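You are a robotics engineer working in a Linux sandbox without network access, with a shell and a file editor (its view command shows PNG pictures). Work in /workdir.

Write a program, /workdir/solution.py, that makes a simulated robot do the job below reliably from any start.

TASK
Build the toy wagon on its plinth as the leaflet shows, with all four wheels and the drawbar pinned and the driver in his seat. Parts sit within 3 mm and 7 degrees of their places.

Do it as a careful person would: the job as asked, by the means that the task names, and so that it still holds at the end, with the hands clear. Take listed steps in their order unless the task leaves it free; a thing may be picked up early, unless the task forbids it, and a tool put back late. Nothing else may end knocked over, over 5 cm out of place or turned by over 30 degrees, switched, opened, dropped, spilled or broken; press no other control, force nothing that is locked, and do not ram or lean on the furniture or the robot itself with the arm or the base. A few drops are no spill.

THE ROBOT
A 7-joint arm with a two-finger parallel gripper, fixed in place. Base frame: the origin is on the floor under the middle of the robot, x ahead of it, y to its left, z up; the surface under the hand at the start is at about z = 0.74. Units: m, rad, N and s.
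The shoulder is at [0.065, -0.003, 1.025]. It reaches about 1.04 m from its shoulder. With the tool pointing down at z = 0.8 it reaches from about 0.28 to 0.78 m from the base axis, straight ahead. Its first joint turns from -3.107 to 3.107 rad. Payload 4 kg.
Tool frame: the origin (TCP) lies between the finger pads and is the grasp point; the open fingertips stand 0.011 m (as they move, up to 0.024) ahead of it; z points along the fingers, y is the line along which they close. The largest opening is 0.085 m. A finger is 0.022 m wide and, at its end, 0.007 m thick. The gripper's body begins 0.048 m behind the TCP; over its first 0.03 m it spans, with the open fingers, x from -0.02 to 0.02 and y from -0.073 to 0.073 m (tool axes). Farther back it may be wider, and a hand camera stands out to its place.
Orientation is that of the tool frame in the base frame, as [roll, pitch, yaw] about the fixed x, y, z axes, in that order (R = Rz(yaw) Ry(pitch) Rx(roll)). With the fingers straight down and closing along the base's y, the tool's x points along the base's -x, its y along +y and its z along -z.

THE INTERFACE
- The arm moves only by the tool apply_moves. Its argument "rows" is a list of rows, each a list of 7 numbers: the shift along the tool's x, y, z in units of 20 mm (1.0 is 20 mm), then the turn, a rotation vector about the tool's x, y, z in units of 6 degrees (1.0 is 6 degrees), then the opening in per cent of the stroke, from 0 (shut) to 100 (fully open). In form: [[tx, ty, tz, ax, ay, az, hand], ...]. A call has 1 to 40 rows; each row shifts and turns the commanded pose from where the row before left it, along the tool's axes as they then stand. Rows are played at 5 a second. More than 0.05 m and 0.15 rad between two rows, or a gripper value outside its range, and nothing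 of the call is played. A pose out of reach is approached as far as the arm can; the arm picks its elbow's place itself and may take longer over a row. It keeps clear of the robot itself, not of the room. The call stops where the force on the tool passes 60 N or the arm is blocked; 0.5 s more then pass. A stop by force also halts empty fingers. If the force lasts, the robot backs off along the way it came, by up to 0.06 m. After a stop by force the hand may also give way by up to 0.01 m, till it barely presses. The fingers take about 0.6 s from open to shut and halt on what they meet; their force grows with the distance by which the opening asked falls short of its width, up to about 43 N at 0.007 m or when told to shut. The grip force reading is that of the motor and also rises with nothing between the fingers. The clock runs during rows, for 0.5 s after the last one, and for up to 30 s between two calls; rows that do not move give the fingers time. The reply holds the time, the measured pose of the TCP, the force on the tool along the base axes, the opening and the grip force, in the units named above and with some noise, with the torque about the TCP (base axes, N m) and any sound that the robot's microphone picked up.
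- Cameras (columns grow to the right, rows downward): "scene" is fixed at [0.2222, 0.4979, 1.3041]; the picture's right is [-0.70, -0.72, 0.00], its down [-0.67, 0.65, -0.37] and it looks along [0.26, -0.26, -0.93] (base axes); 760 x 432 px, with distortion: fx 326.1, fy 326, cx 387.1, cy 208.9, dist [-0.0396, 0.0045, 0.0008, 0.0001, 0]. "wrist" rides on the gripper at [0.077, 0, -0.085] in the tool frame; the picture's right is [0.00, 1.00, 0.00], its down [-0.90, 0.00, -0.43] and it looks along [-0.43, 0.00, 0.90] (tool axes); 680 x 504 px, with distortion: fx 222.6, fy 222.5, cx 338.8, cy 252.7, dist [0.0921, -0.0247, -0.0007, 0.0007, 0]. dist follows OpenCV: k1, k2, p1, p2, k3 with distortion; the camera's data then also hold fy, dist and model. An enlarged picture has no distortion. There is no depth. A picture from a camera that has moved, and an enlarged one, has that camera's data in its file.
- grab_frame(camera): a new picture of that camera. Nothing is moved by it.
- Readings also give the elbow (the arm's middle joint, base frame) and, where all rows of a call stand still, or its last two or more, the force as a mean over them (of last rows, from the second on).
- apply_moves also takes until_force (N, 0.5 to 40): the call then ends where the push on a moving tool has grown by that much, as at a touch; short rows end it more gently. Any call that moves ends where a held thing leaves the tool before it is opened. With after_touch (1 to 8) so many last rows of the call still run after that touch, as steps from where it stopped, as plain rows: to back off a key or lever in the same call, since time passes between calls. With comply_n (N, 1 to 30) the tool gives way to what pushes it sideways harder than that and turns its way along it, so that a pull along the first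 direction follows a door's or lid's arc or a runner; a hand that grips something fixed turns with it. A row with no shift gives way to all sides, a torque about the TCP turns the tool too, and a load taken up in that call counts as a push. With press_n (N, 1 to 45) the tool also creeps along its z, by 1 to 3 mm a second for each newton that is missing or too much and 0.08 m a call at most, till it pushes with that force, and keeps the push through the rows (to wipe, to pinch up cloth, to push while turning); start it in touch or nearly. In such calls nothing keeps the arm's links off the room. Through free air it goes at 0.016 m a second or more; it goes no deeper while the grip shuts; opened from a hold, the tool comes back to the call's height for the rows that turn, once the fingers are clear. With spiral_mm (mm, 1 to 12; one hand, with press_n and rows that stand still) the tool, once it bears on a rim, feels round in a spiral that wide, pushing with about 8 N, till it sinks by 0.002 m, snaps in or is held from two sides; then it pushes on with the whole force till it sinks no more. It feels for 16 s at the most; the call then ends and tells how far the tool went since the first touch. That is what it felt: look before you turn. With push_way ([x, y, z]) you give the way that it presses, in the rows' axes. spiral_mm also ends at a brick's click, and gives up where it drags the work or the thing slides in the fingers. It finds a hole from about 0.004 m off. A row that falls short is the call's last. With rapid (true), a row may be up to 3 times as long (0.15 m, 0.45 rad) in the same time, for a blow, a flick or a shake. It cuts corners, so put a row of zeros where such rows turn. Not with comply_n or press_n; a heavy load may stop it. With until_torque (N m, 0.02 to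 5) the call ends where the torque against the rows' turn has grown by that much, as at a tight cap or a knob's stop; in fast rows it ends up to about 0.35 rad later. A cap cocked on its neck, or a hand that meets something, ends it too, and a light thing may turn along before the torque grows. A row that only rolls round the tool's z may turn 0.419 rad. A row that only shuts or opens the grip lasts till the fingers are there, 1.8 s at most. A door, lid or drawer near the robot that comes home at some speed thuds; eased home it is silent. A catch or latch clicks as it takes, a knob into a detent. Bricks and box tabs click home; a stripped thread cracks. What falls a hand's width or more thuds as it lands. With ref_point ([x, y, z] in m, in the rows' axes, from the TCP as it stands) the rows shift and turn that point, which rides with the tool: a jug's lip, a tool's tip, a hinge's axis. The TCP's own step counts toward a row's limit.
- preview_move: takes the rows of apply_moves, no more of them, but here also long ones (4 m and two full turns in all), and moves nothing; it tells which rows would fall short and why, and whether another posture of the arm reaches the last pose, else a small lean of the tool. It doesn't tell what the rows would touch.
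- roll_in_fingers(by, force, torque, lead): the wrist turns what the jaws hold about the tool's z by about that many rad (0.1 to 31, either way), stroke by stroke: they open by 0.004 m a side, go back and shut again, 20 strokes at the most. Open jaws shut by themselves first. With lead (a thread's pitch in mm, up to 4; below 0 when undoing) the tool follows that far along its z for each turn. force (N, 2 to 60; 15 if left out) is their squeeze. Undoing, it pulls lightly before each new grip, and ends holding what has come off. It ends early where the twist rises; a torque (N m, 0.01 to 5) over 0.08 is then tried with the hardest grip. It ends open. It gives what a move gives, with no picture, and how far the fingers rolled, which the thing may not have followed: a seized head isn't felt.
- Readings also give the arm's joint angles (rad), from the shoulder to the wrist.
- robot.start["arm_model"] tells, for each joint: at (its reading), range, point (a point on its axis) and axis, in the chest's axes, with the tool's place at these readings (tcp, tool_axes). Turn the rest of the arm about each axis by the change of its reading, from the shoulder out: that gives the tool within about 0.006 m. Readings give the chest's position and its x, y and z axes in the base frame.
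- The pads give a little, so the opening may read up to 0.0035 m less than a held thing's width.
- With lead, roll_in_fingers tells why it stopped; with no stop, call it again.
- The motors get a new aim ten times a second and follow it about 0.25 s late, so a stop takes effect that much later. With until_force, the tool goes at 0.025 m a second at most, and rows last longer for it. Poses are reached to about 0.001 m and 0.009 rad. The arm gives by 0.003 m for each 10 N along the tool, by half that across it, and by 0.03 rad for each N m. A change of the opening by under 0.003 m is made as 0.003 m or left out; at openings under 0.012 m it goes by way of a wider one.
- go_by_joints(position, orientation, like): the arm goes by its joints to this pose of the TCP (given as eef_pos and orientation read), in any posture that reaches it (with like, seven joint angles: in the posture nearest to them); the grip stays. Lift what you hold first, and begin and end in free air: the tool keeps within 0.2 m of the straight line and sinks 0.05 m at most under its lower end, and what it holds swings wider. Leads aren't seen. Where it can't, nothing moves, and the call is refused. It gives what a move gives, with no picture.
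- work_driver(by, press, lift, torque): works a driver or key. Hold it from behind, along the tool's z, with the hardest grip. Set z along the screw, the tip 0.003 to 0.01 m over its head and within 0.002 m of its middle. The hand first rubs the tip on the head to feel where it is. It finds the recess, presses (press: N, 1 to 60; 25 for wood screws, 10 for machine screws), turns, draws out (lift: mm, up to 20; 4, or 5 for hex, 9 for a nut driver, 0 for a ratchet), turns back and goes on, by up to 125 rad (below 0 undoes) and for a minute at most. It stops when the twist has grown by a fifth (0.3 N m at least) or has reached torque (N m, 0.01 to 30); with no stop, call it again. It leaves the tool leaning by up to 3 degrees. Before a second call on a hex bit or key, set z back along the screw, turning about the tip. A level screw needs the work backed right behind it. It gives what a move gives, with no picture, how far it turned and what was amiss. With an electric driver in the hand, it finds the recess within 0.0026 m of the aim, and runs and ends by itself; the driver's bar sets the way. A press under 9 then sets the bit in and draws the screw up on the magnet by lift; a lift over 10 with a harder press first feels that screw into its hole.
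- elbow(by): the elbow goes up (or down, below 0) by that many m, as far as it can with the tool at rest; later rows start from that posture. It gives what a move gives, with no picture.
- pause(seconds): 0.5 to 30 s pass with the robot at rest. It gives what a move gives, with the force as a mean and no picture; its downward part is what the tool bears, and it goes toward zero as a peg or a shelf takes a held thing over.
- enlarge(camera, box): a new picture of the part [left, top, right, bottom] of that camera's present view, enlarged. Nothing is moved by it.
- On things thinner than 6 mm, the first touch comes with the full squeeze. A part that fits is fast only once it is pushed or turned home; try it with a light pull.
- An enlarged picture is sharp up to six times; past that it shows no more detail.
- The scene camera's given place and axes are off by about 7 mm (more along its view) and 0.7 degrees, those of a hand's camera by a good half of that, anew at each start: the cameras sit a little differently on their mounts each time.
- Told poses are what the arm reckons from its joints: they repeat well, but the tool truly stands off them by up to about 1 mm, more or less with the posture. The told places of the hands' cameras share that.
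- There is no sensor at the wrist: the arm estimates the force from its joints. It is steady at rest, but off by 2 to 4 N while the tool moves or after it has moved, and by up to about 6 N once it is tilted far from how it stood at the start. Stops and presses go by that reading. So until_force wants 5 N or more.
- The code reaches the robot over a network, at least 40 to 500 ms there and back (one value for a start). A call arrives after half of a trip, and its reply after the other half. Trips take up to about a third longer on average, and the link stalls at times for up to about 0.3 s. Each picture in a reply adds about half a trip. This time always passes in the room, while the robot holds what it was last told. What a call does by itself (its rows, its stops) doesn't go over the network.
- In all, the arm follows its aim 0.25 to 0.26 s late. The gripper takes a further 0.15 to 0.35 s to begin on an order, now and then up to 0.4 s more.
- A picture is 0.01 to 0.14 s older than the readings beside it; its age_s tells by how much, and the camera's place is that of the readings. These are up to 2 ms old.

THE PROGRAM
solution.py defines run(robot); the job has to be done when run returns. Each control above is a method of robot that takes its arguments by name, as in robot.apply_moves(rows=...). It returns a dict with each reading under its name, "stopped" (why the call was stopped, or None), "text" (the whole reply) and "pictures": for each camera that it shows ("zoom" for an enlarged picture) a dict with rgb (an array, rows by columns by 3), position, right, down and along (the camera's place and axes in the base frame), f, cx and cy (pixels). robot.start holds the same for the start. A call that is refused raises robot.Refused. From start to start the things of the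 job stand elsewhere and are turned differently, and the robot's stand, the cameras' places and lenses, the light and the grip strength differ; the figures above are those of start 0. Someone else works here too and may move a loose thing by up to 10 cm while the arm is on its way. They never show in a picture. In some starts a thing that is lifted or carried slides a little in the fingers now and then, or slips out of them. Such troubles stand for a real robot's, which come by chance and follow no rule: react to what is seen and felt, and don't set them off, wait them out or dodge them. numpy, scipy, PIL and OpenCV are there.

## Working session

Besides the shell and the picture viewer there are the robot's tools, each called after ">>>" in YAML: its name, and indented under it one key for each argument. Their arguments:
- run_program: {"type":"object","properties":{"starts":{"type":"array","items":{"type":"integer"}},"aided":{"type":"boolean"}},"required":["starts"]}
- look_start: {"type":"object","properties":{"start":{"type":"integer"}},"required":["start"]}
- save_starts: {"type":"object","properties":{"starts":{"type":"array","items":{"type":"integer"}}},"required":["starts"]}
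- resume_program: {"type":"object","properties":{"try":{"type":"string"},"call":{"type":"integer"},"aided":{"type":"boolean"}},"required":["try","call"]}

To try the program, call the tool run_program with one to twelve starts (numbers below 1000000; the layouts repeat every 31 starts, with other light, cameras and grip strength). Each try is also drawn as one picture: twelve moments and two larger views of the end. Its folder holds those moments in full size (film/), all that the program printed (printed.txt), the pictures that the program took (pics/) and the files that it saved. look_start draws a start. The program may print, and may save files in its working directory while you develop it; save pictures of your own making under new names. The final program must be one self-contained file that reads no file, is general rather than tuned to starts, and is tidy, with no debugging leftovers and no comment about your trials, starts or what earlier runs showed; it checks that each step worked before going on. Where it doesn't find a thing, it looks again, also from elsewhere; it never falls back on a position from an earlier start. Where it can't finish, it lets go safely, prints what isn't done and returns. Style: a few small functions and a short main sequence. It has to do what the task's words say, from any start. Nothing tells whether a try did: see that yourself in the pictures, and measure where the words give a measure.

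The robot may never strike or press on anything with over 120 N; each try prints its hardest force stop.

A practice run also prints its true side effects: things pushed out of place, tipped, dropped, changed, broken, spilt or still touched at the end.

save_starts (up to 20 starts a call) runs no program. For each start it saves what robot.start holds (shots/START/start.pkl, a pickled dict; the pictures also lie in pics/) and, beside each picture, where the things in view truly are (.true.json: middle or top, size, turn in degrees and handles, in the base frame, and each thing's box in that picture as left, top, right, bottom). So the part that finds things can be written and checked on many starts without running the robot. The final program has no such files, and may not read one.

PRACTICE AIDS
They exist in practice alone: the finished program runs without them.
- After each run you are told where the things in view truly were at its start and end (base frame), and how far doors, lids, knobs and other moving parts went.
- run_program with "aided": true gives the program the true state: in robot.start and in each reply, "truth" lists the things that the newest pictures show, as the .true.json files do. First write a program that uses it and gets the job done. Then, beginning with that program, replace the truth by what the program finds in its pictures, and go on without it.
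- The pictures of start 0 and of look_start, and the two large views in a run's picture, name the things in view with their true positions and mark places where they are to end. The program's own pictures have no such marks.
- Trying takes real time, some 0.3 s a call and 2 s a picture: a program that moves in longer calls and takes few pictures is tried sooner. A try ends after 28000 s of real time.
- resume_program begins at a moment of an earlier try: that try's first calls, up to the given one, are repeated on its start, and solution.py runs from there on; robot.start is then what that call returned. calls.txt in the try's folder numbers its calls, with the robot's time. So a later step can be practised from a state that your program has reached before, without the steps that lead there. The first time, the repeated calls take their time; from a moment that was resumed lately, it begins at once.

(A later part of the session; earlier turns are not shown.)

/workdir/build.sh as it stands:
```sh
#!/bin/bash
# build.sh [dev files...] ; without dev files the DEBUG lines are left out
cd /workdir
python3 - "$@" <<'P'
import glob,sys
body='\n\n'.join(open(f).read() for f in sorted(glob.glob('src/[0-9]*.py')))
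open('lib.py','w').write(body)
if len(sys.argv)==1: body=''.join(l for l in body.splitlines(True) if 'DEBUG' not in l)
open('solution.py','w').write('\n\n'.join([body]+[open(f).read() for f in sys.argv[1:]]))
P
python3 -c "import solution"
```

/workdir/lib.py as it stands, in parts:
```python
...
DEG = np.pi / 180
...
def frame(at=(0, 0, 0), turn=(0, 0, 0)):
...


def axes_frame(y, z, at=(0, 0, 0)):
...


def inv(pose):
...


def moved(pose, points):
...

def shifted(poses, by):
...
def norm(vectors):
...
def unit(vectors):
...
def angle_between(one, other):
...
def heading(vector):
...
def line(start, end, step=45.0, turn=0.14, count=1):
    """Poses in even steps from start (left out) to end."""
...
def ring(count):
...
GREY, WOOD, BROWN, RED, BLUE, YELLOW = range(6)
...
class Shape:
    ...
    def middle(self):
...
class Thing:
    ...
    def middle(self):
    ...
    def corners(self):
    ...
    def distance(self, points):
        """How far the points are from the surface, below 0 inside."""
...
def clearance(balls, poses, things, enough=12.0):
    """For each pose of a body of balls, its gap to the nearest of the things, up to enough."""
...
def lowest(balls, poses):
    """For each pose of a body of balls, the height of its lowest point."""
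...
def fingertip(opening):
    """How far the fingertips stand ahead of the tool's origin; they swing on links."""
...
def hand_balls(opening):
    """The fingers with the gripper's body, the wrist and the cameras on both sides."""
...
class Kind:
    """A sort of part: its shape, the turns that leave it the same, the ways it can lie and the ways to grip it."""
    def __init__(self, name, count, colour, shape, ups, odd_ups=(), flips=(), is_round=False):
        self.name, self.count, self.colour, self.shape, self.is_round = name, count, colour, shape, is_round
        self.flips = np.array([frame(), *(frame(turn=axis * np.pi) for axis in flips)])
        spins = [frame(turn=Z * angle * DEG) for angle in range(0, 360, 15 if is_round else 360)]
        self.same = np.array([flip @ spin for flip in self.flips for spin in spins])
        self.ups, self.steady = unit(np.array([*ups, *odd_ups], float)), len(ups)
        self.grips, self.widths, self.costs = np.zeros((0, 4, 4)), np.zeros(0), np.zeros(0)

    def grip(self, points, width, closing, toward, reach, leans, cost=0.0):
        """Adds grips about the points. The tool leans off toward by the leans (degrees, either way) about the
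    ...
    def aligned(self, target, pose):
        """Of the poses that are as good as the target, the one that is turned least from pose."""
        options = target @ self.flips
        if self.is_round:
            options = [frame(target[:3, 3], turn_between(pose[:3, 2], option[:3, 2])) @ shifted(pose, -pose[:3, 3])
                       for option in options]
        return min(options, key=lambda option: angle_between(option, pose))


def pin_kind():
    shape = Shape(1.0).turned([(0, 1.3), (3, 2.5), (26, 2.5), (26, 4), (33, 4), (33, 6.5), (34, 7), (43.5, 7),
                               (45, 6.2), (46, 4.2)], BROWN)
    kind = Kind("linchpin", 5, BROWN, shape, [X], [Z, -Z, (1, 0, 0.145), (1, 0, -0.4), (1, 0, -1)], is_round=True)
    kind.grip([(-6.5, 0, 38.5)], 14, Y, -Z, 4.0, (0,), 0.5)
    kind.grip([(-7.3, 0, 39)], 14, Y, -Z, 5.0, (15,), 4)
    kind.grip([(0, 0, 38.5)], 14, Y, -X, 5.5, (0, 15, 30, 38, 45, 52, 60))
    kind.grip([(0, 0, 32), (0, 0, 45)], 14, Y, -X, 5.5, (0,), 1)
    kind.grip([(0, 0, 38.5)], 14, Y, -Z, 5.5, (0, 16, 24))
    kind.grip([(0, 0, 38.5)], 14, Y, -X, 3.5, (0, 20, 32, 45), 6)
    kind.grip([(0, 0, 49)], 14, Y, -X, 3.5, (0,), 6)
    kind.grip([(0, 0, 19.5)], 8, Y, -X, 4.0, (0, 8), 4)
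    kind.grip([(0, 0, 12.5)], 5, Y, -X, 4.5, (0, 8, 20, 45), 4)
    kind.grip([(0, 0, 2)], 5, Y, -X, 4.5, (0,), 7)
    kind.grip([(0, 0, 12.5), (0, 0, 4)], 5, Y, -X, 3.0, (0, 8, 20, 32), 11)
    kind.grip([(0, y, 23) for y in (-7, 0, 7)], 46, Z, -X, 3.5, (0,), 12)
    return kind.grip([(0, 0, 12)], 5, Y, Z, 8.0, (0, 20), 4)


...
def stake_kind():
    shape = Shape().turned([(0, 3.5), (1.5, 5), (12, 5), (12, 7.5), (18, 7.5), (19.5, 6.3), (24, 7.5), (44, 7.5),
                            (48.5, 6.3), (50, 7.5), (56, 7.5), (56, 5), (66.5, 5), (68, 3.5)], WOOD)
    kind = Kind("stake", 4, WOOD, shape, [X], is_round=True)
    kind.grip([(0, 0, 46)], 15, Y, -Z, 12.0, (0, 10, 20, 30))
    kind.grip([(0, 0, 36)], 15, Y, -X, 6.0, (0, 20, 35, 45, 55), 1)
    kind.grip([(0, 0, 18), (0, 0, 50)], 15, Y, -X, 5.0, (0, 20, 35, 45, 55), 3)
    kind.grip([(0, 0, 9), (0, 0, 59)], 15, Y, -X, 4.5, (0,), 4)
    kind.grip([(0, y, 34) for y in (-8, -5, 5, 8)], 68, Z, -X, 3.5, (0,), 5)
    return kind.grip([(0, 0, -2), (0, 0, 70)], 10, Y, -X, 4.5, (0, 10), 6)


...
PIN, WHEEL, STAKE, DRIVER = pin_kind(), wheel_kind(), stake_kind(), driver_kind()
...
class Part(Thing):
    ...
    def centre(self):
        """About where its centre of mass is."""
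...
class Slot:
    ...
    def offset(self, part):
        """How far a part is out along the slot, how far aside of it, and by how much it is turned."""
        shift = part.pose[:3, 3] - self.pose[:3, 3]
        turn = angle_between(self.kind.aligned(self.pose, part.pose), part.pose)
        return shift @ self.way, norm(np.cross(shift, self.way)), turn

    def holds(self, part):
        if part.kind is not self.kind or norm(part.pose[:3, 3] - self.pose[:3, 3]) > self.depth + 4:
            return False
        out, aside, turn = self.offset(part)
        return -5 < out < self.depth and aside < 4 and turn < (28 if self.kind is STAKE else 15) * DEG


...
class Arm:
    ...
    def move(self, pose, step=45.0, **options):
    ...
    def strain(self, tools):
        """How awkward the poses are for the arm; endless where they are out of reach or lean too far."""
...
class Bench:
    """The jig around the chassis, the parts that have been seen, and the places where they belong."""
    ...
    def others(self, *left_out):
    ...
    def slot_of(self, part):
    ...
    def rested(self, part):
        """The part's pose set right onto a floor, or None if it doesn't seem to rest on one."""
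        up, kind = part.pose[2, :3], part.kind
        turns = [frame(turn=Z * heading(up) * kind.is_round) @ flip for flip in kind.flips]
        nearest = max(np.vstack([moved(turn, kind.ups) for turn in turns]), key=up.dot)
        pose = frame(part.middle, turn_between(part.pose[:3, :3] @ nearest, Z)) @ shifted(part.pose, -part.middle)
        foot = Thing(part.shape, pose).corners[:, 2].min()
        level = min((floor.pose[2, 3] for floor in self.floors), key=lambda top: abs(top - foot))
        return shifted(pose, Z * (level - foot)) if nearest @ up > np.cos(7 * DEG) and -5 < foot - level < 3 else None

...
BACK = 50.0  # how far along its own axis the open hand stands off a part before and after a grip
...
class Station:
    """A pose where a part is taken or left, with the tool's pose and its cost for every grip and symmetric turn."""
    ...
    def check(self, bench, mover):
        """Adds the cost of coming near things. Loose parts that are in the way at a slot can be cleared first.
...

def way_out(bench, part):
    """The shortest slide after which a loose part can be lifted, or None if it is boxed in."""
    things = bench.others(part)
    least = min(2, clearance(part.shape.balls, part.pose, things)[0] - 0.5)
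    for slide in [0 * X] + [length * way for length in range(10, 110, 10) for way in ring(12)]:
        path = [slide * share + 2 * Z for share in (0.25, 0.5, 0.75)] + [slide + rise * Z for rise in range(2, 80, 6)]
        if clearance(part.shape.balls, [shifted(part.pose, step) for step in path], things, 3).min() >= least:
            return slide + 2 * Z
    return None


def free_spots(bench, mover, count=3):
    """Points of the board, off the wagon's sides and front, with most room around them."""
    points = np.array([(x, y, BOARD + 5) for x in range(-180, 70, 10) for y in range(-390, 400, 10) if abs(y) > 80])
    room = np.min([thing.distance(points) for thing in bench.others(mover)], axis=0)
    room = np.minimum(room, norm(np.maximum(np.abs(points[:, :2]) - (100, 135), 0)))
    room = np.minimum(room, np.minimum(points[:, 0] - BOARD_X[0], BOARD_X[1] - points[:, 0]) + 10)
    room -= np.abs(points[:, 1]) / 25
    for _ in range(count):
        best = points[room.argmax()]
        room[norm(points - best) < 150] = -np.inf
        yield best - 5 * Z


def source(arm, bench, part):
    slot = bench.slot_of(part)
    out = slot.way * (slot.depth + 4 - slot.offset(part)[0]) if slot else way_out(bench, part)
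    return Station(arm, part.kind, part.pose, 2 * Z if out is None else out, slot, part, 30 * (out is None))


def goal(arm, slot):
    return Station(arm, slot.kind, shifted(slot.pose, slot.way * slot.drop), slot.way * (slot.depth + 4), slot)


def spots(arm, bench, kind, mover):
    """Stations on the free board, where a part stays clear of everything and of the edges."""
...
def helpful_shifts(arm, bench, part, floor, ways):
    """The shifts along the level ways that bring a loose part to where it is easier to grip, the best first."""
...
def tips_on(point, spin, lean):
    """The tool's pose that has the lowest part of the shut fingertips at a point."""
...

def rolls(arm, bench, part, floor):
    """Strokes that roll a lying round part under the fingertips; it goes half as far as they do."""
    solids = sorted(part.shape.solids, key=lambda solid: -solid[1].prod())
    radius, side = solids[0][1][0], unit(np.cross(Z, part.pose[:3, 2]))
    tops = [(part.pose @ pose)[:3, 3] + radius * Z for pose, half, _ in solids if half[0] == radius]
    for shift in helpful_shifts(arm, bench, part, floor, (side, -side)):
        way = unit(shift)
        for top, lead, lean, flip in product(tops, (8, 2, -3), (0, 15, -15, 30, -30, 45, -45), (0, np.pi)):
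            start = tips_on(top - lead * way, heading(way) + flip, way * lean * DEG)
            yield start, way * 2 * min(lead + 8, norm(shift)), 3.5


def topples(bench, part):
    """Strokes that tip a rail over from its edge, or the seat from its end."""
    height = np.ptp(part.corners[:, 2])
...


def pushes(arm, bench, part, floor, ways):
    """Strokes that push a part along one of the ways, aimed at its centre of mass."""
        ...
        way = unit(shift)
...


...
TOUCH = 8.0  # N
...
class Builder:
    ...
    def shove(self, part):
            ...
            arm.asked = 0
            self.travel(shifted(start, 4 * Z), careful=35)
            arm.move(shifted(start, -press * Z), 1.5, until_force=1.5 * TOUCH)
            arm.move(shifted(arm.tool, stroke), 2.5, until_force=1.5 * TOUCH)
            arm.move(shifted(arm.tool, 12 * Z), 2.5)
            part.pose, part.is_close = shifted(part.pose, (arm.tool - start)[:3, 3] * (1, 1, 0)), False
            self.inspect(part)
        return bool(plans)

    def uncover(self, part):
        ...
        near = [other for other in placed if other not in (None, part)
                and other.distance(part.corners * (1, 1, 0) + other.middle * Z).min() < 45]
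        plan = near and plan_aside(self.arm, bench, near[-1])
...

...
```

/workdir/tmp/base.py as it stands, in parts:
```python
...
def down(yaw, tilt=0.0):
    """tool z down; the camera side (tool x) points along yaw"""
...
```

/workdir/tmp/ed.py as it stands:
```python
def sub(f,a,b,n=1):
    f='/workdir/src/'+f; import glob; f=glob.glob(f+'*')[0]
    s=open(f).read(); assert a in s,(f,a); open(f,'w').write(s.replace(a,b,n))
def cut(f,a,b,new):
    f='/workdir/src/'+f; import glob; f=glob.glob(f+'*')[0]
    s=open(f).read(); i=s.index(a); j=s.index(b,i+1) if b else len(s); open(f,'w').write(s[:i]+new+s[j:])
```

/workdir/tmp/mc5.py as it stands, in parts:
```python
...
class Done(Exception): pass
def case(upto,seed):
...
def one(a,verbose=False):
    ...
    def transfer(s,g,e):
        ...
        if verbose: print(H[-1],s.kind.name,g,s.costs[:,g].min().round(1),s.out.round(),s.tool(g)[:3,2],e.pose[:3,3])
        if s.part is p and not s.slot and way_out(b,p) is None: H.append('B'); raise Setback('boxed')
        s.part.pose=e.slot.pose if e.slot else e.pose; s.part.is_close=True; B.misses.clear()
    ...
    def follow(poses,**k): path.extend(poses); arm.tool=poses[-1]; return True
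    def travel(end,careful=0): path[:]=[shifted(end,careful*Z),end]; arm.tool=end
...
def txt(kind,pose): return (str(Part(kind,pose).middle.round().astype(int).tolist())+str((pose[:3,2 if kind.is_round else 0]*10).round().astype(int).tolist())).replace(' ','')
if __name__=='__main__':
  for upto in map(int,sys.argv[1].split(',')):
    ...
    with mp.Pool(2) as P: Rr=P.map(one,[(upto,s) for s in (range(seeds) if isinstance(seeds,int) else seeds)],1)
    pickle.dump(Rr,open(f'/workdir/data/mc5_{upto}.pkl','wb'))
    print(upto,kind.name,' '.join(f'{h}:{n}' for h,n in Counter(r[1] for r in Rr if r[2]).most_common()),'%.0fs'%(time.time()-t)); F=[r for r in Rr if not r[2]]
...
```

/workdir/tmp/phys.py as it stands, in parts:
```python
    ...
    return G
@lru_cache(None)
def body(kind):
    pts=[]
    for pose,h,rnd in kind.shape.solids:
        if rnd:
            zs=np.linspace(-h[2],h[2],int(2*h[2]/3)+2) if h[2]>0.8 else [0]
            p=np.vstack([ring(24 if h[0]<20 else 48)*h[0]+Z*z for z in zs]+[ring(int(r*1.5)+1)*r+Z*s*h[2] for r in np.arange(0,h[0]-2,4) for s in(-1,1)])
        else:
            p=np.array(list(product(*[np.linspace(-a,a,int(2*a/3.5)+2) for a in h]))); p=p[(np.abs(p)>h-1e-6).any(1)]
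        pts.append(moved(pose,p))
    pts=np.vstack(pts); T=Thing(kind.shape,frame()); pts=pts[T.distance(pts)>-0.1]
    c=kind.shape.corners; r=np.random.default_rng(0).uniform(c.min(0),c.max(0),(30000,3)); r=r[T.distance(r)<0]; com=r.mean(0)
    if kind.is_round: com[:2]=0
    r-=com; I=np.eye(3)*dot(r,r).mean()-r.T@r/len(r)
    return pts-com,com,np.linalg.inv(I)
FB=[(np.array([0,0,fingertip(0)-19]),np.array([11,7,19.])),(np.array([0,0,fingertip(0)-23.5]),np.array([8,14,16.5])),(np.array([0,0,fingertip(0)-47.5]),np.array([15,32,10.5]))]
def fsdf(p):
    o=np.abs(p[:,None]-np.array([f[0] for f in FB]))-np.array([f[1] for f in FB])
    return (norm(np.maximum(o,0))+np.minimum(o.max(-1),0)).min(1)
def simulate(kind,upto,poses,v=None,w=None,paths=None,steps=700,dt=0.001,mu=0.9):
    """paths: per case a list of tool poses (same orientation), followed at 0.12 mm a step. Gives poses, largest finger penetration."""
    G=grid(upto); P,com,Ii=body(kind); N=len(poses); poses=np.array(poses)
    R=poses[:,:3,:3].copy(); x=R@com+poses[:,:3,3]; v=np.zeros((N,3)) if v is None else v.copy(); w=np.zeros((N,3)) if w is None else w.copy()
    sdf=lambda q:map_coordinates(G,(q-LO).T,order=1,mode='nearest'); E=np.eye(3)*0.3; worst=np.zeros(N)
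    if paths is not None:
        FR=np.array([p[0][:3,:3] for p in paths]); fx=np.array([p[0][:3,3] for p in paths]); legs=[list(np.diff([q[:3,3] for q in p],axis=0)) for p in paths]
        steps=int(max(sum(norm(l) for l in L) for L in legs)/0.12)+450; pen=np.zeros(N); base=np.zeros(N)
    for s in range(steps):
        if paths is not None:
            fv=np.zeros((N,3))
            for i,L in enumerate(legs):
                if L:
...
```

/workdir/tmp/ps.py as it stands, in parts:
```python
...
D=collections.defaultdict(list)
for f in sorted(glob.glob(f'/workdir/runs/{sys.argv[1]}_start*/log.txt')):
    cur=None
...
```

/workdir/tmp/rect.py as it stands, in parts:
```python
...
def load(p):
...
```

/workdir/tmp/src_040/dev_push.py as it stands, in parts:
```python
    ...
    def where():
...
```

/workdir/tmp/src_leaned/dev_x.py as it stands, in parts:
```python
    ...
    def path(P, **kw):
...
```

```bash
cd /workdir && cp -r src tmp/src_043 && export OMP_NUM_THREADS=1 && python3 - <<'P'
import sys; sys.path.insert(0,'tmp')
from ed import *
sub('25',"*(frame(turn=axis * np.pi) for axis in flips)])","*(frame(shape.middle, axis * np.pi) @ frame(-shape.middle) for axis in flips)])")
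sub('25',"options = [frame(target[:3, 3], turn_between","options = [frame(option[:3, 3], turn_between")
sub('25','kind = Kind("stake", 4, WOOD, shape, [X], is_round=True)','kind = Kind("stake", 4, WOOD, shape, [X], flips=[X], is_round=True)')
sub('25',"""        shift = part.pose[:3, 3] - self.pose[:3, 3]
        turn = angle_between(self.kind.aligned(self.pose, part.pose), part.pose)
        return shift @ self.way, norm(np.cross(shift, self.way)), turn
""","""        seated = self.kind.aligned(self.pose, part.pose)
        shift = (part.pose @ inv(seated) @ self.pose - self.pose)[:3, 3]
        return shift @ self.way, norm(np.cross(shift, self.way)), angle_between(seated, part.pose)
""")
sub('25',"norm(part.pose[:3, 3] - self.pose[:3, 3]) > self.depth + 4:","norm((part.pose @ part.kind.flips - self.pose)[:, :3, 3]).min() > self.depth + 4:")
sub('50',"np.vstack([moved(turn, kind.ups) for turn in turns])","np.vstack([kind.ups @ turn[:3, :3].T for turn in turns])")
P
./build.sh; grep -n "flips" src/[0-9]*.py | cut -c1-170
cat > tmp/bf.py <<'P'
from mc5 import *
# bf.py upto : for failed cases, brute force for any grip
def dense(kind):
    K=Kind(kind.name,1,kind.colour,kind.shape,[X],is_round=True); L=kind.shape.corners[:,2].max()
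    prof=[(p[2,3]-h[2],p[2,3]+h[2],h[0]) for p,h,_ in kind.shape.solids]
    G=[];W=[];D=[]
    zs=np.arange(0,L,0.5); rs=np.array([max([r for a,b,r in prof if a<=z<=b]) for z in zs])
    for lean in range(-90,91,10):
      R=axes_frame(Y,moved(frame(turn=Y*lean*DEG),-X))
      for a in np.arange(-L-12,L+12,2.):
        for c in np.arange(-L-12,L+12,1.5):
            # fingertip middle at a*x+c*z of tool
            loc=(np.outer(zs,Z)@R[:3,:3])-(a,0,c)
            inside=(np.abs(loc[:,0])<11)&(loc[:,2]<0)&(loc[:,2]>-38)
            if not inside.any(): continue
            r=rs[inside].max(); dep=np.minimum(11-np.abs(loc[:,0]),-loc[:,2])[inside&(rs==r)].max()
            big=rs>r+0.6
            if big.any() and np.minimum(11-np.abs(loc[:,0]),-loc[:,2])[big].max()>-1: continue
            if 3<=dep<5:
                for f in (frame(),frame(turn=Z*np.pi)): G.append(R@frame((a,0,c-fingertip(2*r)))@f); W.append(round(2*r)); D.append((lean,round(zs[inside&(rs==r)].mean()),round(2*r)))
    K.grips,K.widths,K.costs=np.array(G),np.array(W,float),np.zeros(len(W)); return K,D
def job(a):
    upto,seed,pose=a; B,p=case(upto,seed); b=B.bench; p.pose=pose
    st=Station(B.arm,K,p.pose,2*Z,part=p); things=b.others(p); ok=np.isfinite(st.costs)
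    for w in np.unique(K.widths):
        ch=(K.widths==w)&ok; T=st.tools[ch]
        ok[ch]=(clearance(hand_balls(w+5),T,things,1)>0.5)&(clearance(hand_balls(w+5),T,b.floors[1:],1)>0.3)
    good=Counter(D[g][1:] for g in np.flatnonzero(ok.any(0))); o=way_out(b,p); cur=source(B.arm,b,p).check(b,p)
    return f'{seed} {txt(p.kind,p.pose)} cur {cur:.0f} out {None if o is None else o[:2].round().astype(int).tolist()} n {ok.sum()} best {st.costs[ok].min() if ok.any() else 0:.0f} '+' '.join(str(D[g]).replace(' ','') for g in np.argsort(np.where(ok,st.costs,np.inf).min(0))[:min(ok.any(0).sum(),40):8])
if __name__=='__main__':
  for upto in map(int,sys.argv[1].split(',')):
    K,D=dense(Bench().places[upto].kind); print(upto,len(D))
    F=[(upto,r[0],r[3][0]) for r in pickle.load(open(f'/workdir/data/mc5_{upto}.pkl','rb')) if not r[2]]
    with mp.Pool(2) as P:
        for l in P.imap(job,F): print(l,flush=True)
P
cd tmp && timeout 560 python3 bf.py 7,9,13
```

```text
src/25_kit.py:38:    def __init__(self, name, count, colour, shape, ups, odd_ups=(), flips=(), is_round=False):
src/25_kit.py:40:        self.flips = np.array([frame(), *(frame(shape.middle, axis * np.pi) @ frame(-shape.middle) for axis in flips)])
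src/25_kit.py:42:        self.same = np.array([flip @ spin for flip in self.flips for spin in spins])
src/25_kit.py:67:        options = target @ self.flips
src/25_kit.py:104:    kind = Kind("stake", 4, WOOD, shape, [X], flips=[X], is_round=True)
src/25_kit.py:139:    kind = Kind("drawbar", 1, BLUE, shape, [Z], flips=[X])
src/25_kit.py:196:        if part.kind is not self.kind or norm((part.pose @ part.kind.flips - self.pose)[:, :3, 3]).min() > self.depth + 4:
src/50_bench.py:242:        turns = [frame(turn=Z * heading(up) * kind.is_round) @ flip for flip in kind.flips]
7 4210
12 [114,74,-61][8,-5,-4] cur inf out [0, 0] n 0 best 0 
14 [-47,47,-19][1,0,10] cur inf out [0, 0] n 36 best 0 (-70,42,14) (-60,42,14) (-40,41,14) (-30,41,14)
26 [127,112,-70][0,10,1] cur inf out [0, 0] n 0 best 0 
40 [127,38,-70][4,-9,1] cur inf out [0, 0] n 0 best 0 
41 [-78,47,-21][-1,0,10] cur inf out [0, 0] n 2 best 3 (-40,41,14)
43 [36,-68,-58][3,9,1] cur inf out [-19, -5] n 0 best 0 
48 [128,79,-70][-1,10,1] cur inf out [0, 0] n 0 best 0 
52 [125,207,-70][-1,10,1] cur inf out [0, 0] n 0 best 0 
53 [-73,93,-58][9,-4,1] cur inf out [19, 5] n 0 best 0 
80 [-55,81,-58][9,-4,1] cur inf out [7, 7] n 0 best 0 
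93 [145,-14,-70][4,9,1] cur inf out [0, 0] n 0 best 0 
9 4210
18 [43,80,-58][-10,-2,1] cur inf out [-3, 10] n 0 best 0 
37 [-106,-22,-58][2,-10,1] cur inf out [-14, -14] n 0 best 0 
41 [14,-81,-58][8,6,1] cur inf out [-7, 7] n 8 best 0 (-10,11,5)
77 [-99,-58,-58][5,-8,1] cur inf out [-10, 3] n 0 best 0 
81 [-112,25,-58][9,-4,1] cur inf out [-14, 14] n 0 best 0 
91 [-115,37,-58][6,7,1] cur inf out [0, 0] n 0 best 0 
13 5786
6 [150,49,-68][-10,3,0] cur inf out [0, 0] n 0 best 0 
8 [123,93,-68][2,10,0] cur inf out [0, 0] n 0 best 0 
22 [120,96,-68][-1,10,0] cur inf out [0, 0] n 0 best 0 
39 [136,55,-64][8,-5,-2] cur inf out [0, 0] n 0 best 0 
42 [135,26,-68][6,8,0] cur inf out [0, 0] n 0 best 0 
43 [154,-21,-68][0,-10,0] cur inf out [0, 0] n 0 best 0 
57 [135,55,-63][-9,4,2] cur inf out [0, 0] n 0 best 0 
63 [123,52,-61][-9,1,3] cur inf out [7, -7] n 2 best 4 (-30,38,15)
66 [-30,49,-22][5,1,-8] cur inf out [0, 0] n 20 best 0 (60,4,10) (60,4,10) (30,54,15)
77 [-20,64,-56][-9,-4,0] cur inf out [19, 5] n 0 best 0 
78 [100,-55,-32][-4,3,9] cur inf out [0, 0] n 0 best 0 
82 [122,51,-68][2,-10,0] cur inf out [0, 0] n 0 best 0 
83 [119,62,-68][0,10,0] cur inf out [0, 0] n 0 best 0 
85 [-27,-50,-32][-4,1,9] cur inf out [0, 0] n 0 best 0 
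93 [163,4,-68][1,10,0] cur inf out [0, 0] n 0 best 0 
94 [-25,74,-56][6,8,0] cur inf out [19, 5] n 152 best 0 (0,65,10) (0,48,15) (0,53,15) (-10,53,15) (-10,44,15)
95 [125,81,-68][1,10,0] cur inf out [0, 0] n 0 best 0 
97 [-17,79,-56][-8,-6,0] cur inf out [19, 5] n 28 best 0 (0,20,15) (-10,4,10) (-10,5,10) (0,5,10)
```

```bash
cd /workdir/tmp && export OMP_NUM_THREADS=1 && cat > q1.py <<'P'
from mc5 import *
for upto,seed in ((13,43),(13,93),(13,8),(13,82),(7,52)):
    B,p=case(upto,seed); b=B.bench; K=p.kind
    st=Station(B.arm,K,p.pose,2*Z,part=p); w=K.widths.max(); ch=(K.widths==w)&np.isfinite(st.costs); T=st.tools[ch]
    print(seed,txt(K,p.pose),'sh',B.arm.shoulder.round(),np.round(B.arm.links),'finite',ch.sum())
    for n,t in (('chassis',b.chassis),('leaf',b.leaflet),('board',b.floors[1]),('bench',b.floors[2])): print('   ',n,(clearance(hand_balls(w+5),T,[t],3)>0.5).sum(),end='')
    print('  parts',(clearance(hand_balls(w+5),T,b.parts[:-1],3)>0.5).sum(), np.unique((np.arccos(-T[:,2,2])/DEG).round()*np.sign(T[:,0,2])))
P
python3 q1.py
```

```text
43 [154,-21,-68][0,-10,0] sh [-640.   25.  210.] [421. 314. 310.] finite 64
    chassis 6    leaf 64    board 40    bench 32  parts 0 [15. 30. 45. 60.]
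93 [163,4,-68][1,10,0] sh [-608.   50.  210.] [421. 314. 310.] finite 64
    chassis 6    leaf 16    board 40    bench 32  parts 4 [15. 30. 45. 60.]
8 [123,93,-68][2,10,0] sh [-588.  -23.  210.] [421. 314. 310.] finite 80
    chassis 4    leaf 8    board 4    bench 48  parts 8 [ 0. 15. 30. 45. 60.]
82 [122,51,-68][2,-10,0] sh [-546.   32.  210.] [421. 314. 310.] finite 80
    chassis 16    leaf 58    board 4    bench 48  parts 2 [15. 30. 45. 60. nan]
52 [125,207,-70][-1,10,1] sh [-483.   58.  210.] [421. 314. 310.] finite 36
    chassis 36    leaf 9    board 15    bench 0  parts 36 [-17.  -8.  17.  31.  46.  60.]/workdir/tmp/q1.py:7: RuntimeWarning: invalid value encountered in arccos
  print('  parts',(clearance(hand_balls(w+5),T,b.parts[:-1],3)>0.5).sum(), np.unique((np.arccos(-T[:,2,2])/DEG).round()*np.sign(T[:,0,2])))
```

```bash
cd /workdir; cat src/dev_push.py; ls runs | tail -32 | tr '\n' ' '
```

```text
def run(robot):
    arm = Arm(robot)
    measure_wagon(arm)
    def where():
        v=arm.look(CHASSIS.corners,15)
        p,s=fit(Thing(CHASSIS,frame()),[v],(10,10,1,.1,.1,5),reach=10,pivot=frame()); print('chassis',p[:3,3].round(1),(turn_of(p)/DEG).round(1),round(s,2))
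    for at,d in (((60,-58,0),Y),((-118,0,0),X)):
        p=upright(np.pi/2*np.sign(arm.tool[1,0]) if d is Y else 0,np.array(at)+Z*70)
        arm.asked=0
        arm.follow(arm.swing(arm.tool,p)+[p])
        arm.move(shifted(p,Z*(-70+fingertip(0)-9)),20)
        ok=arm.move(shifted(arm.tool,d*15),1,until_force=10)
        print(ok,arm.tool[:3,3].round(1),arm.force.round(1))
        arm.move(shifted(arm.tool,-d*4))
        arm.move(p); arm.set_fingers(85); where()
036_start26 036_start28 036_start29 036_start5 037_start26 038_start26 039_start26 040_start26 041_start0 041_start10 041_start18 041_start2 041_start20 041_start21 041_start26 041_start28 041_start29 041_start5 041_start8 042_start0 043_start3101 043_start3103 043_start3104 043_start3106 043_start3107 043_start3109 043_start3111 043_start3112 043_start3113 043_start3116 043_start3127 043_start3130 
```

```bash
cd /workdir && grep -c "slipped" runs/*/log.txt runs/043*/printed.txt 2>/dev/null | grep -v ":0" | sed 's/runs\///; s/\/log.txt//; s/\/printed.txt//' | tr '\n' ' '; echo; for r in 3113 3130; do cat runs/043_start$r/printed.txt | cut -c1-70 | uniq -c | head -12; done
```

```text
012_start28:1 022_start2:1 022_start28:1 023_start4:1 026_start2:1 031_start11:1 031_start2:3 031_start3:1 036_start0:15 036_start10:3 036_start16:12 036_start18:4 036_start20:12 036_start21:14 036_start22:3 036_start25:6 036_start26:5 036_start28:5 036_start29:3 036_start5:6 041_start0:5 041_start10:5 041_start18:2 041_start2:8 041_start20:5 041_start21:3 041_start26:5 041_start28:3 041_start29:11 041_start5:6 041_start8:9 042_start0:1 043_start3107:1 043_start3113:1 043_start3130:3 
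      1 Setback: the stake has slipped out of the fingers
      1 Setback: the stake has left its place
      7 Setback: no way is found to take the stake
      1 Not done: stake, side rail, side rail, seat, driver
      1 Setback: the linchpin has slid too far in the fingers
      1 Setback: the linchpin has slipped out of the fingers
      1 Setback: things have moved at the linchpin
      1 Setback: the linchpin has slipped out of the fingers
      1 Setback: no way is found to take the linchpin
      1 Setback: the drawbar has slipped out of the fingers
      5 Setback: no way is found to take the linchpin
      1 Not done: drawbar, linchpin, stake, stake, stake, stake, side rail, si
```

View /workdir/start0/pics/000_scene.png

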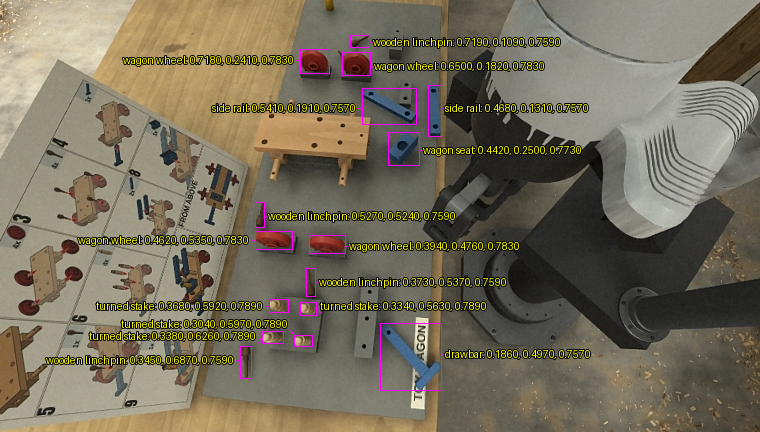

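```bash
cd /workdir && export OMP_NUM_THREADS=1 && python3 - <<'P'
import sys; sys.path.insert(0,'tmp')
from ed import *
sub('25',"""        if part.kind is not self.kind or norm((part.pose @ part.kind.flips - self.pose)[:, :3, 3]).min() > self.depth + 4:
            return False
""","""        kind = self.kind
        if part.kind is not kind or norm((part.pose @ kind.flips - self.pose)[:, :3, 3]).min() > self.depth + 4:
            return False
""")
sub('25',"(28 if self.kind is STAKE else 15)","(28 if kind is STAKE else 15)")
sub('25',"""    kind.grip([(0, 0, 18), (0, 0, 50)], 15, Y, -X, 5.0, (0, 20, 35, 45, 55), 3)
    kind.grip([(0, 0, 9), (0, 0, 59)], 15, Y, -X, 4.5, (0,), 4)
    kind.grip([(0, y, 34) for y in (-8, -5, 5, 8)], 68, Z, -X, 3.5, (0,), 5)
    return kind.grip([(0, 0, -2), (0, 0, 70)], 10, Y, -X, 4.5, (0, 10), 6)
""","""    kind.grip([(0, 0, 50)], 15, Y, -X, 5.0, (0, 10, 20, 35, 45, 55), 3)
    kind.grip([(0, 0, 59)], 15, Y, -X, 4.5, (0,), 4)
    kind.grip([(0, y, 34) for y in (-8, -5, 5, 8)], 68, Z, -X, 3.5, (0,), 5)
    kind.grip([(0, 0, 56)], 15, Y, -Z, 5.0, (0, 20, 40), 5)
    kind.grip([(0, 0, 70)], 10, Y, -X, 4.5, (0, 10), 6)
    kind.grip([(0, 0, 65)], 10, Y, -X, 4.0, (22, 35, 50), 9)
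    return kind.grip([(0, 0, 66)], 10, Y, -Z, 5.0, (0, 20, 40), 9)
""")
sub('25',"""    kind.grip([(0, 0, 38.5)], 14, Y, -X, 3.5, (0, 20, 32, 45), 6)
""","""    kind.grip([(0, 0, 43)], 14, Y, -Z, 4.5, (16, 32, 50), 7)
    kind.grip([(0, 0, 38.5)], 14, Y, -X, 3.5, (0, 20, 32, 45), 6)
""")
cut('60',"def way_out(","def free_spots",'''def ways_out(bench, part):
    """The shifts after which a loose part can be lifted: straight up, else the shortest slide in each direction."""
    things = bench.others(part)
    least = min(2, clearance(part.shape.balls, part.pose, things)[0] - 0.5)

    def is_free(slide):
        path = [slide * share + 2 * Z for share in (0.25, 0.5, 0.75)] + [slide + rise * Z for rise in range(2, 80, 6)]
        return clearance(part.shape.balls, [shifted(part.pose, step) for step in path], things, 3).min() >= least

    if is_free(0 * X):
        return [2 * Z]
    ways = [*ring(12), part.pose[:3, 2] * np.sign(part.pose[2, 2])]
    return [slide + 2 * Z for way in ways for slide in islice(filter(is_free, np.outer(range(10, 110, 10), way)), 1)]


''')
cut('60',"def source(","def goal(",'''def source(arm, bench, part):
    """The station where a part is now, with its best way out. One that is boxed in costs much."""
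    slot = bench.slot_of(part)
    outs = [slot.way * (slot.depth + 4 - slot.offset(part)[0])] if slot else sorted(ways_out(bench, part), key=norm)
    stations = [Station(arm, part.kind, part.pose, out, slot, part, 30 * (not outs)) for out in outs[:5] or [2 * Z]]
    if len(stations) > 1:
        stations.sort(key=lambda station: station.check(bench, part) + norm(station.out) / 5)
    return stations[0]


''')
cut('60',"def rolls(","def topples(",'''@lru_cache(None)
def pointings():
    """Poses of the shut hand, leaning and spun in all ways, with the lowest part of the fingertips at the origin."""
    leans = [0 * Z] + [way * angle * DEG for angle in (10, 22, 35, 50) for way in ring(12)]
    tools = np.array([tips_on(0 * Z, spin * DEG, lean) for lean, spin in product(leans, range(0, 360, 30))])
    return tools[lowest(hand_balls(0), tools) > -1]


def tips_at(arm, things, point, way):
    """The poses in which the shut fingertips get to a point, those first that stand easily and square to the way."""
    tools = shifted(pointings(), point)
    costs = arm.strain(shifted(tools, 60 * Z)) + 4 * np.abs(way @ tools[:, :3, :2]).min(axis=1)
    tools = tools[np.argsort(costs)[:np.sum(costs < 12)]]
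    return tools[clearance(hand_balls(0), tools, things, 2) > 1]


def rolls(arm, things, part, shifts):
    """Strokes that roll a lying round part under the fingertips; it goes half as far as they do."""
    solids = sorted(part.shape.solids, key=lambda solid: -solid[1].prod())
    radius = solids[0][1][0]
    tops = [(part.pose @ pose)[:3, 3] + radius * Z for pose, half, _ in solids if half[0] == radius]
    for shift in shifts:
        way = unit(shift)
        for top, lead, lean, flip in product(tops, (8, 2, -3), (0, 15, -15, 30, -30, 45, -45), (0, np.pi)):
            start = tips_on(top - lead * way, heading(way) + flip, way * lean * DEG)
            yield start, way * 2 * min(lead + 8, norm(shift)), 3.5
        for top in tops:
            yield from ((start, way * 14, 3.5) for start in tips_at(arm, things, top - 2 * way, way))


''')
cut('60',"def pushes(",None,'''def tilts(bench, part, top):
    """The shifts of its top that tip a standing or leaning round part over, those first that leave it most room."""
    options, things = [], bench.others(part)
    for way in ring(12):
        poses = [frame(part.centre + way * angle / 3, np.cross(Z, way) * angle * DEG) @ shifted(part.pose, -part.centre)
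                 for angle in range(0, 50, 7)]
        gaps = clearance(part.shape.balls, poses, things, 30)
        if gaps[:4].min() > gaps[0] - 2.5:
            options.append((gaps[-1] - 3 * way[0] + way @ unit(top), way * 22))
    return [shift for _, shift in sorted(options, key=lambda option: -option[0])]


def pushes(arm, things, part, points, shifts):
    """Strokes that push a part by one of the shifts, with the fingertips aimed at one of the points."""
    for point, shift in product(points, shifts):
        way = unit(shift)
        behind = point + way * min(((part.corners - point) @ way)[part.corners[:, 2] > point[2]].min() + 5, 0)
        for tool in tips_at(arm, things, behind, way):
            backs = np.array([shifted(tool, -way * back) for back in range(50, -12, -2)])
            is_near = clearance(hand_balls(0), backs, [part], 4) < 4
            if is_near.argmax():
                yield backs[is_near.argmax() - 1], shift + 5 * way, 0.0


def standoffs(tools):
    """The poses by which the shut hand comes to a stroke and leaves it, from the stroke outward."""
    return np.array([shifted(tools @ frame(Z * -back), rise * Z)
                     for back, rise in ((0, 0), (0, 4), (12, 4), (28, 4), (BACK, 4), (BACK, 30))])


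def shoves(arm, bench, part):
    """The ways to move a loose part that can't be gripped with the shut fingers: where they start, their stroke and
    by how much they press down. A part that can roll is not pushed sideways, for it may jam and shoot off."""
    floor = min(bench.floors, key=lambda floor: abs(floor.pose[2, 3] - part.corners[:, 2].min()))
    balls, things = hand_balls(0), bench.others(part) + bench.floors[1:]
    axis, heights = unit(part.pose[:3, 2] * (1, 1, 0)), part.corners[:, 2]
    feet = [np.r_[part.centre[:2], height] for height in (floor.pose[2, 3] + 2.5, heights.max() - 6)]
    if not part.kind.is_round:
        shifts = helpful_shifts(arm, bench, part, floor, moved(frame(turn=Z * 7.5 * DEG), ring(24)))
        strokes = chain(topples(bench, part) if abs(part.pose[2, 1]) > 0.9 else (),
                        pushes(arm, things, part, feet, shifts))
    elif abs(part.pose[2, 2]) < 0.5:
        aside, along = (helpful_shifts(arm, bench, part, floor, (way, -way)) for way in (np.cross(Z, axis), axis))
        strokes = chain(rolls(arm, things, part, aside), pushes(arm, things, part, feet, along))
    else:
        tops = [part.corners[heights > heights.max() - depth].mean(axis=0) for depth in (22, 8)]
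        strokes = pushes(arm, things, part, tops, tilts(bench, part, tops[0]))
    for start, stroke, press in strokes:
        path = standoffs(np.array([shifted(start, stroke * share) for share in np.linspace(0, 1, 9)]))
        if clearance(balls, path[:, 0], things, 2).min() > 1 and clearance(balls, path[1:, 0], [part], 3).min() > 2:
            is_free = (clearance(balls, path, things, 2).reshape(len(path), -1) > 1) & (arm.strain(path) < 12)
            share = (np.minimum.accumulate(is_free.all(axis=0)).sum() - 1) / 8
            if share == 1 or share * norm(stroke) > 14:
                yield start, stroke * share, press
''')
sub('70',"""            self.travel(shifted(start, 4 * Z), careful=35)
            arm.move(shifted(start, -press * Z), 1.5, until_force=1.5 * TOUCH)
            arm.move(shifted(arm.tool, stroke), 2.5, until_force=1.5 * TOUCH)
            arm.move(shifted(arm.tool, 12 * Z), 2.5)
            part.pose, part.is_close = shifted(part.pose, (arm.tool - start)[:3, 3] * (1, 1, 0)), False
""","""            near, far = standoffs(start)[[1, 4]]
            self.travel(far)
            if arm.move(near, 4, until_force=1.5 * TOUCH):
                arm.move(shifted(start, -press * Z), 1.5, until_force=1.5 * TOUCH)
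                arm.move(shifted(arm.tool, stroke), 2.5, until_force=1.5 * TOUCH)
                part.pose = shifted(part.pose, (arm.tool - start)[:3, 3] * (1, 1, 0))
            near, far = standoffs(arm.tool)[[1, 4]]
            arm.follow(line(arm.tool, near, 2) + line(near, far, 6))
""")
P
./build.sh; cd tmp; sed -i 's/way_out(b,p) is None/not ways_out(b,p)/' mc5.py; sed -i 's/o=way_out(b,p)/o=(ways_out(b,p) or [None])[0]/' bf.py; timeout 570 python3 mc5.py 7 "[12,14,26,40,41,43,48,52,53,80,93]";  timeout 570 python3 mc5.py 9 "[18,37,41,77,81,91]"
```

```text
7 linchpin t:2 sst:1 19s
  FAIL 8 12:[114,74,-61][8,-5,-4] 26:[127,112,-70][0,10,1] 40:[127,38,-70][4,-9,1]s 43:[36,-68,-58][3,9,1] 48:[128,79,-70][-1,10,1] 52:[125,207,-70][-1,10,1] 80:[-55,81,-58][9,-4,1] 93:[145,-14,-70][4,9,1]
9 linchpin st:1 t:1 sssst:1 ut:1 ssst:1 50s
  FAIL 1 37:[-108,-5,-58][1,-10,1]su
```

```bash
cd /workdir && export OMP_NUM_THREADS=1 && python3 - <<'P'
import sys; sys.path.insert(0,'tmp')
from ed import *
sub('25',"""    kind.grip([(0, y, 23) for y in (-7, 0, 7)], 46, Z, -X, 3.5, (0,), 12)
""","""    kind.grip([(0, y, 23) for y in (-7, 0, 7)], 46, Z, -X, 3.5, (0,), 12)
    kind.grip([(0, 0, 6)], 5, Y, -X, 2.2, (20, 32, 45, 58), 15)
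""")
sub('25',"""    kind.grip([(0, 0, 56)], 15, Y, -Z, 5.0, (0, 20, 40), 5)
""","""    kind.grip([(0, y, 34) for y in (-10, -7, 7, 10)], 68, Z, -X, 0.5, (0,), 12)
    kind.grip([(0, 0, 56)], 15, Y, -Z, 5.0, (0, 20, 40), 5)
""")
sub('60',"""        for top in tops:
            yield from ((start, way * 14, 3.5) for start in tips_at(arm, things, top - 2 * way, way))
""","""        for top, lead in product(tops, (2, -1)):
            yield from ((start, way * 14, 3.5) for start in tips_at(arm, things, top - lead * way, way))
""")
sub('60',"""    for point, shift in product(points, shifts):
        way = unit(shift)
        behind = point + way * min(((part.corners - point) @ way)[part.corners[:, 2] > point[2]].min() + 5, 0)
        for tool in tips_at(arm, things, behind, way):
""","""    for aside, point, shift in product((0, 6, -6), points, shifts):
        way = unit(shift)
        behind = point + way * min(((part.corners - point) @ way)[part.corners[:, 2] > point[2]].min() + 5, 0)
        for tool in tips_at(arm, things, behind + aside * np.cross(Z, way), way):
""")
sub('70',"""and other.distance(part.corners * (1, 1, 0) + other.middle * Z).min() < 45]""","""and other.distance(part.corners * (1, 1, 0) + other.middle * Z).min() < 45 + 40 * (other.middle[2] > 0)]""")
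P
./build.sh; cd tmp; timeout 570 python3 mc5.py 7 "[12,26,40,43,48,52,80,93]";  timeout 570 python3 mc5.py 9 "[37]"; timeout 500 python3 mc5.py 13 "[6,8,22,39,42,43,57,63,66,77,78,82,83,85,93,94,95,97]"
```

```text
7 linchpin r:1 ssst:1 t:1 73s
  FAIL 5 26:[127,112,-70][0,10,1] 48:[128,79,-70][-1,10,1] 52:[125,207,-70][-1,10,1] 80:[-70,77,-58][10,1,1]ssssssssss 93:[145,-14,-70][4,9,1]
9 linchpin sssst:1 36s
  FAIL 0 
13 stake t:3 sssst:1 st:1 ssssst:1 sst:1 usssssst:1 131s
  FAIL 10 6:[150,49,-68][-10,3,0]uu 8:[123,93,-68][2,10,0]u 22:[130,40,-68][-2,10,0]ssssssssuu 39:[144,50,-68][9,-5,0]ssuu 57:[139,51,-64][-9,4,2]sssuu 63:[123,52,-61][-9,1,3]uu 77:[-20,64,-56][-9,-4,0]uu 78:[101,-51,-40][-5,2,8]ssuu 82:[129,27,-68][2,-10,0]ssuu 95:[128,47,-68][-2,10,0]usssssu
```

```bash
cd /workdir/tmp && export OMP_NUM_THREADS=1 && cat > q2.py <<'P'
from mc5 import *
upto=int(sys.argv[1]); R={r[0]:r for r in pickle.load(open(f'/workdir/data/mc5_{upto}.pkl','rb'))}
for seed in map(int,sys.argv[2:]):
    B,p=case(upto,seed); b=B.bench; K=p.kind; p.pose,key,_=R[seed][3]
    b.parts=[Part(b.places[k].kind,b.places[k].pose) for k in key]+[p]
    st=Station(B.arm,K,p.pose,2*Z,part=p); print(seed,txt(K,p.pose),'sh',B.arm.shoulder.round()[:2],'outs',len(ways_out(b,p)))
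    groups=dict(ch=[b.chassis,b.fixtures[2]],leaf=[b.leaflet],board=[b.floors[1]],bench=[b.floors[2]],parts=b.parts[:-1]); C=Counter()
    for w in np.unique(K.widths):
        ch=(K.widths==w)&np.isfinite(st.costs); T=st.tools[ch]; G=np.array([clearance(hand_balls(w+5),T,t,1) for t in groups.values()])
        k=G.min(0).argmax(); print('   w',w,dict(zip(groups,G[:,k].round(1).tolist())),T[k,:3,2].round(1))
    floor=min(b.floors,key=lambda f:abs(f.pose[2,3]-p.corners[:,2].min())); ax=unit(p.pose[:3,2]*(1,1,0))
    print('   shifts',[[s[:2].round().tolist() for s in helpful_shifts(B.arm,b,p,floor,(w,-w))] for w in (np.cross(Z,ax),ax)])
P
python3 q2.py 13 82 95 6 77 78 8; python3 q2.py 7 93 80
```

```text
82 [129,27,-68][2,-10,0] sh [-546.   32.] outs 1
   w 10.0 {'ch': 1.0, 'leaf': -7.3, 'board': -5.2, 'bench': 1.0, 'parts': -9.0} [ 0.  -0.2 -1. ]
   w 15.0 {'ch': -5.4, 'leaf': 1.0, 'board': -2.4, 'bench': -3.4, 'parts': -10.3} [ 0.   0.7 -0.7]
   w 68.0 {'ch': 1.0, 'leaf': -1.5, 'board': -3.6, 'bench': 1.0, 'parts': 1.0} [ 0. -0. -1.]
   shifts [[], [[6.0, -29.0]]]
95 [128,47,-68][-2,10,0] sh [-540.    0.] outs 1
   w 10.0 {'ch': 1.0, 'leaf': -6.5, 'board': -4.3, 'bench': 1.0, 'parts': -2.8} [ 0.1 -0.4 -0.9]
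   w 15.0 {'ch': -4.3, 'leaf': -6.6, 'board': -9.3, 'bench': -1.7, 'parts': -2.7} [ 0.3 -0.8 -0.6]
   w 68.0 {'ch': 1.0, 'leaf': 1.0, 'board': -3.6, 'bench': 1.0, 'parts': 1.0} [-0.  0. -1.]
   shifts [[], [[11.0, -49.0]]]
6 [150,49,-68][-10,3,0] sh [-504.   13.] outs 1
   w 10.0 {'ch': 1.0, 'leaf': 1.0, 'board': 1.0, 'bench': -3.6, 'parts': 1.0} [ 0.1  0.5 -0.9]
   w 15.0 {'ch': 1.0, 'leaf': -3.6, 'board': 1.0, 'bench': -4.8, 'parts': 1.0} [ 0.1  0.5 -0.9]
   w 68.0 {'ch': 1.0, 'leaf': -1.9, 'board': -2.4, 'bench': 1.0, 'parts': -8.6} [ 0.1  0.2 -1. ]
   shifts [[], [[67.0, -20.0]]]
77 [-20,64,-56][-9,-4,0] sh [-625.   50.] outs 4
   w 10.0 {'ch': 1.0, 'leaf': 1.0, 'board': -0.6, 'bench': 1.0, 'parts': -0.3} [ 0.1 -0.2 -1. ]
   w 15.0 {'ch': -0.4, 'leaf': 1.0, 'board': -1.6, 'bench': 1.0, 'parts': 1.0} [-0.2 -0.4 -0.9]
   w 68.0 {'ch': -3.2, 'leaf': 1.0, 'board': -7.7, 'bench': 1.0, 'parts': -8.4} [ 0.3 -0.8 -0.5]
   shifts [[], [[55.0, 24.0]]]
78 [101,-51,-40][-5,2,8] sh [-639.  118.] outs 1
   w 10.0 {'ch': -8.1, 'leaf': 1.0, 'board': 1.0, 'bench': 1.0, 'parts': -6.0} [ 0.3  0.5 -0.8]
   w 15.0 {'ch': 0.3, 'leaf': 1.0, 'board': 1.0, 'bench': 1.0, 'parts': -3.5} [ 0.1  0.3 -1. ]
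93 [145,-14,-70][4,9,1] sh [-608.   50.] outs 1
   w 5.0 {'ch': -7.5, 'leaf': 1.0, 'board': 1.0, 'bench': 1.0, 'parts': 1.0} [ 0.  0. -1.]
   w 8.0 {'ch': -6.5, 'leaf': 1.0, 'board': 1.0, 'bench': 1.0, 'parts': 1.0} [ 0.  0. -1.]
   w 14.0 {'ch': -0.2, 'leaf': 1.0, 'board': 1.0, 'bench': 1.0, 'parts': 1.0} [ 0.1  0.1 -1. ]
   w 46.0 {'ch': 1.0, 'leaf': 1.0, 'board': 1.0, 'bench': -1.9, 'parts': 1.0} [ 0.1  0.1 -1. ]
   shifts [[], []]
80 [-70,77,-58][10,1,1] sh [-564. -127.] outs 8
   w 5.0 {'ch': 1.0, 'leaf': 1.0, 'board': -3.8, 'bench': 1.0, 'parts': -3.3} [ 0.  -0.5 -0.9]
   w 8.0 {'ch': 1.0, 'leaf': 1.0, 'board': -6.8, 'bench': 1.0, 'parts': -3.9} [ 0.3 -0.5 -0.8]
   w 14.0 {'ch': -5.8, 'leaf': 1.0, 'board': -6.5, 'bench': 1.0, 'parts': -5.6} [-0.1 -0.7 -0.7]
   w 46.0 {'ch': 1.0, 'leaf': 1.0, 'board': -1.9, 'bench': 1.0, 'parts': -0.5} [ 0.1  0.  -1. ]
   shifts [[[-6.0, 60.0]], [[50.0, 5.0]]]Traceback (most recent call last):
  File "/workdir/tmp/q2.py", line 10, in <module>
    k=G.min(0).argmax(); print('   w',w,dict(zip(groups,G[:,k].round(1).tolist())),T[k,:3,2].round(1))
ValueError: attempt to get argmax of an empty sequence
```

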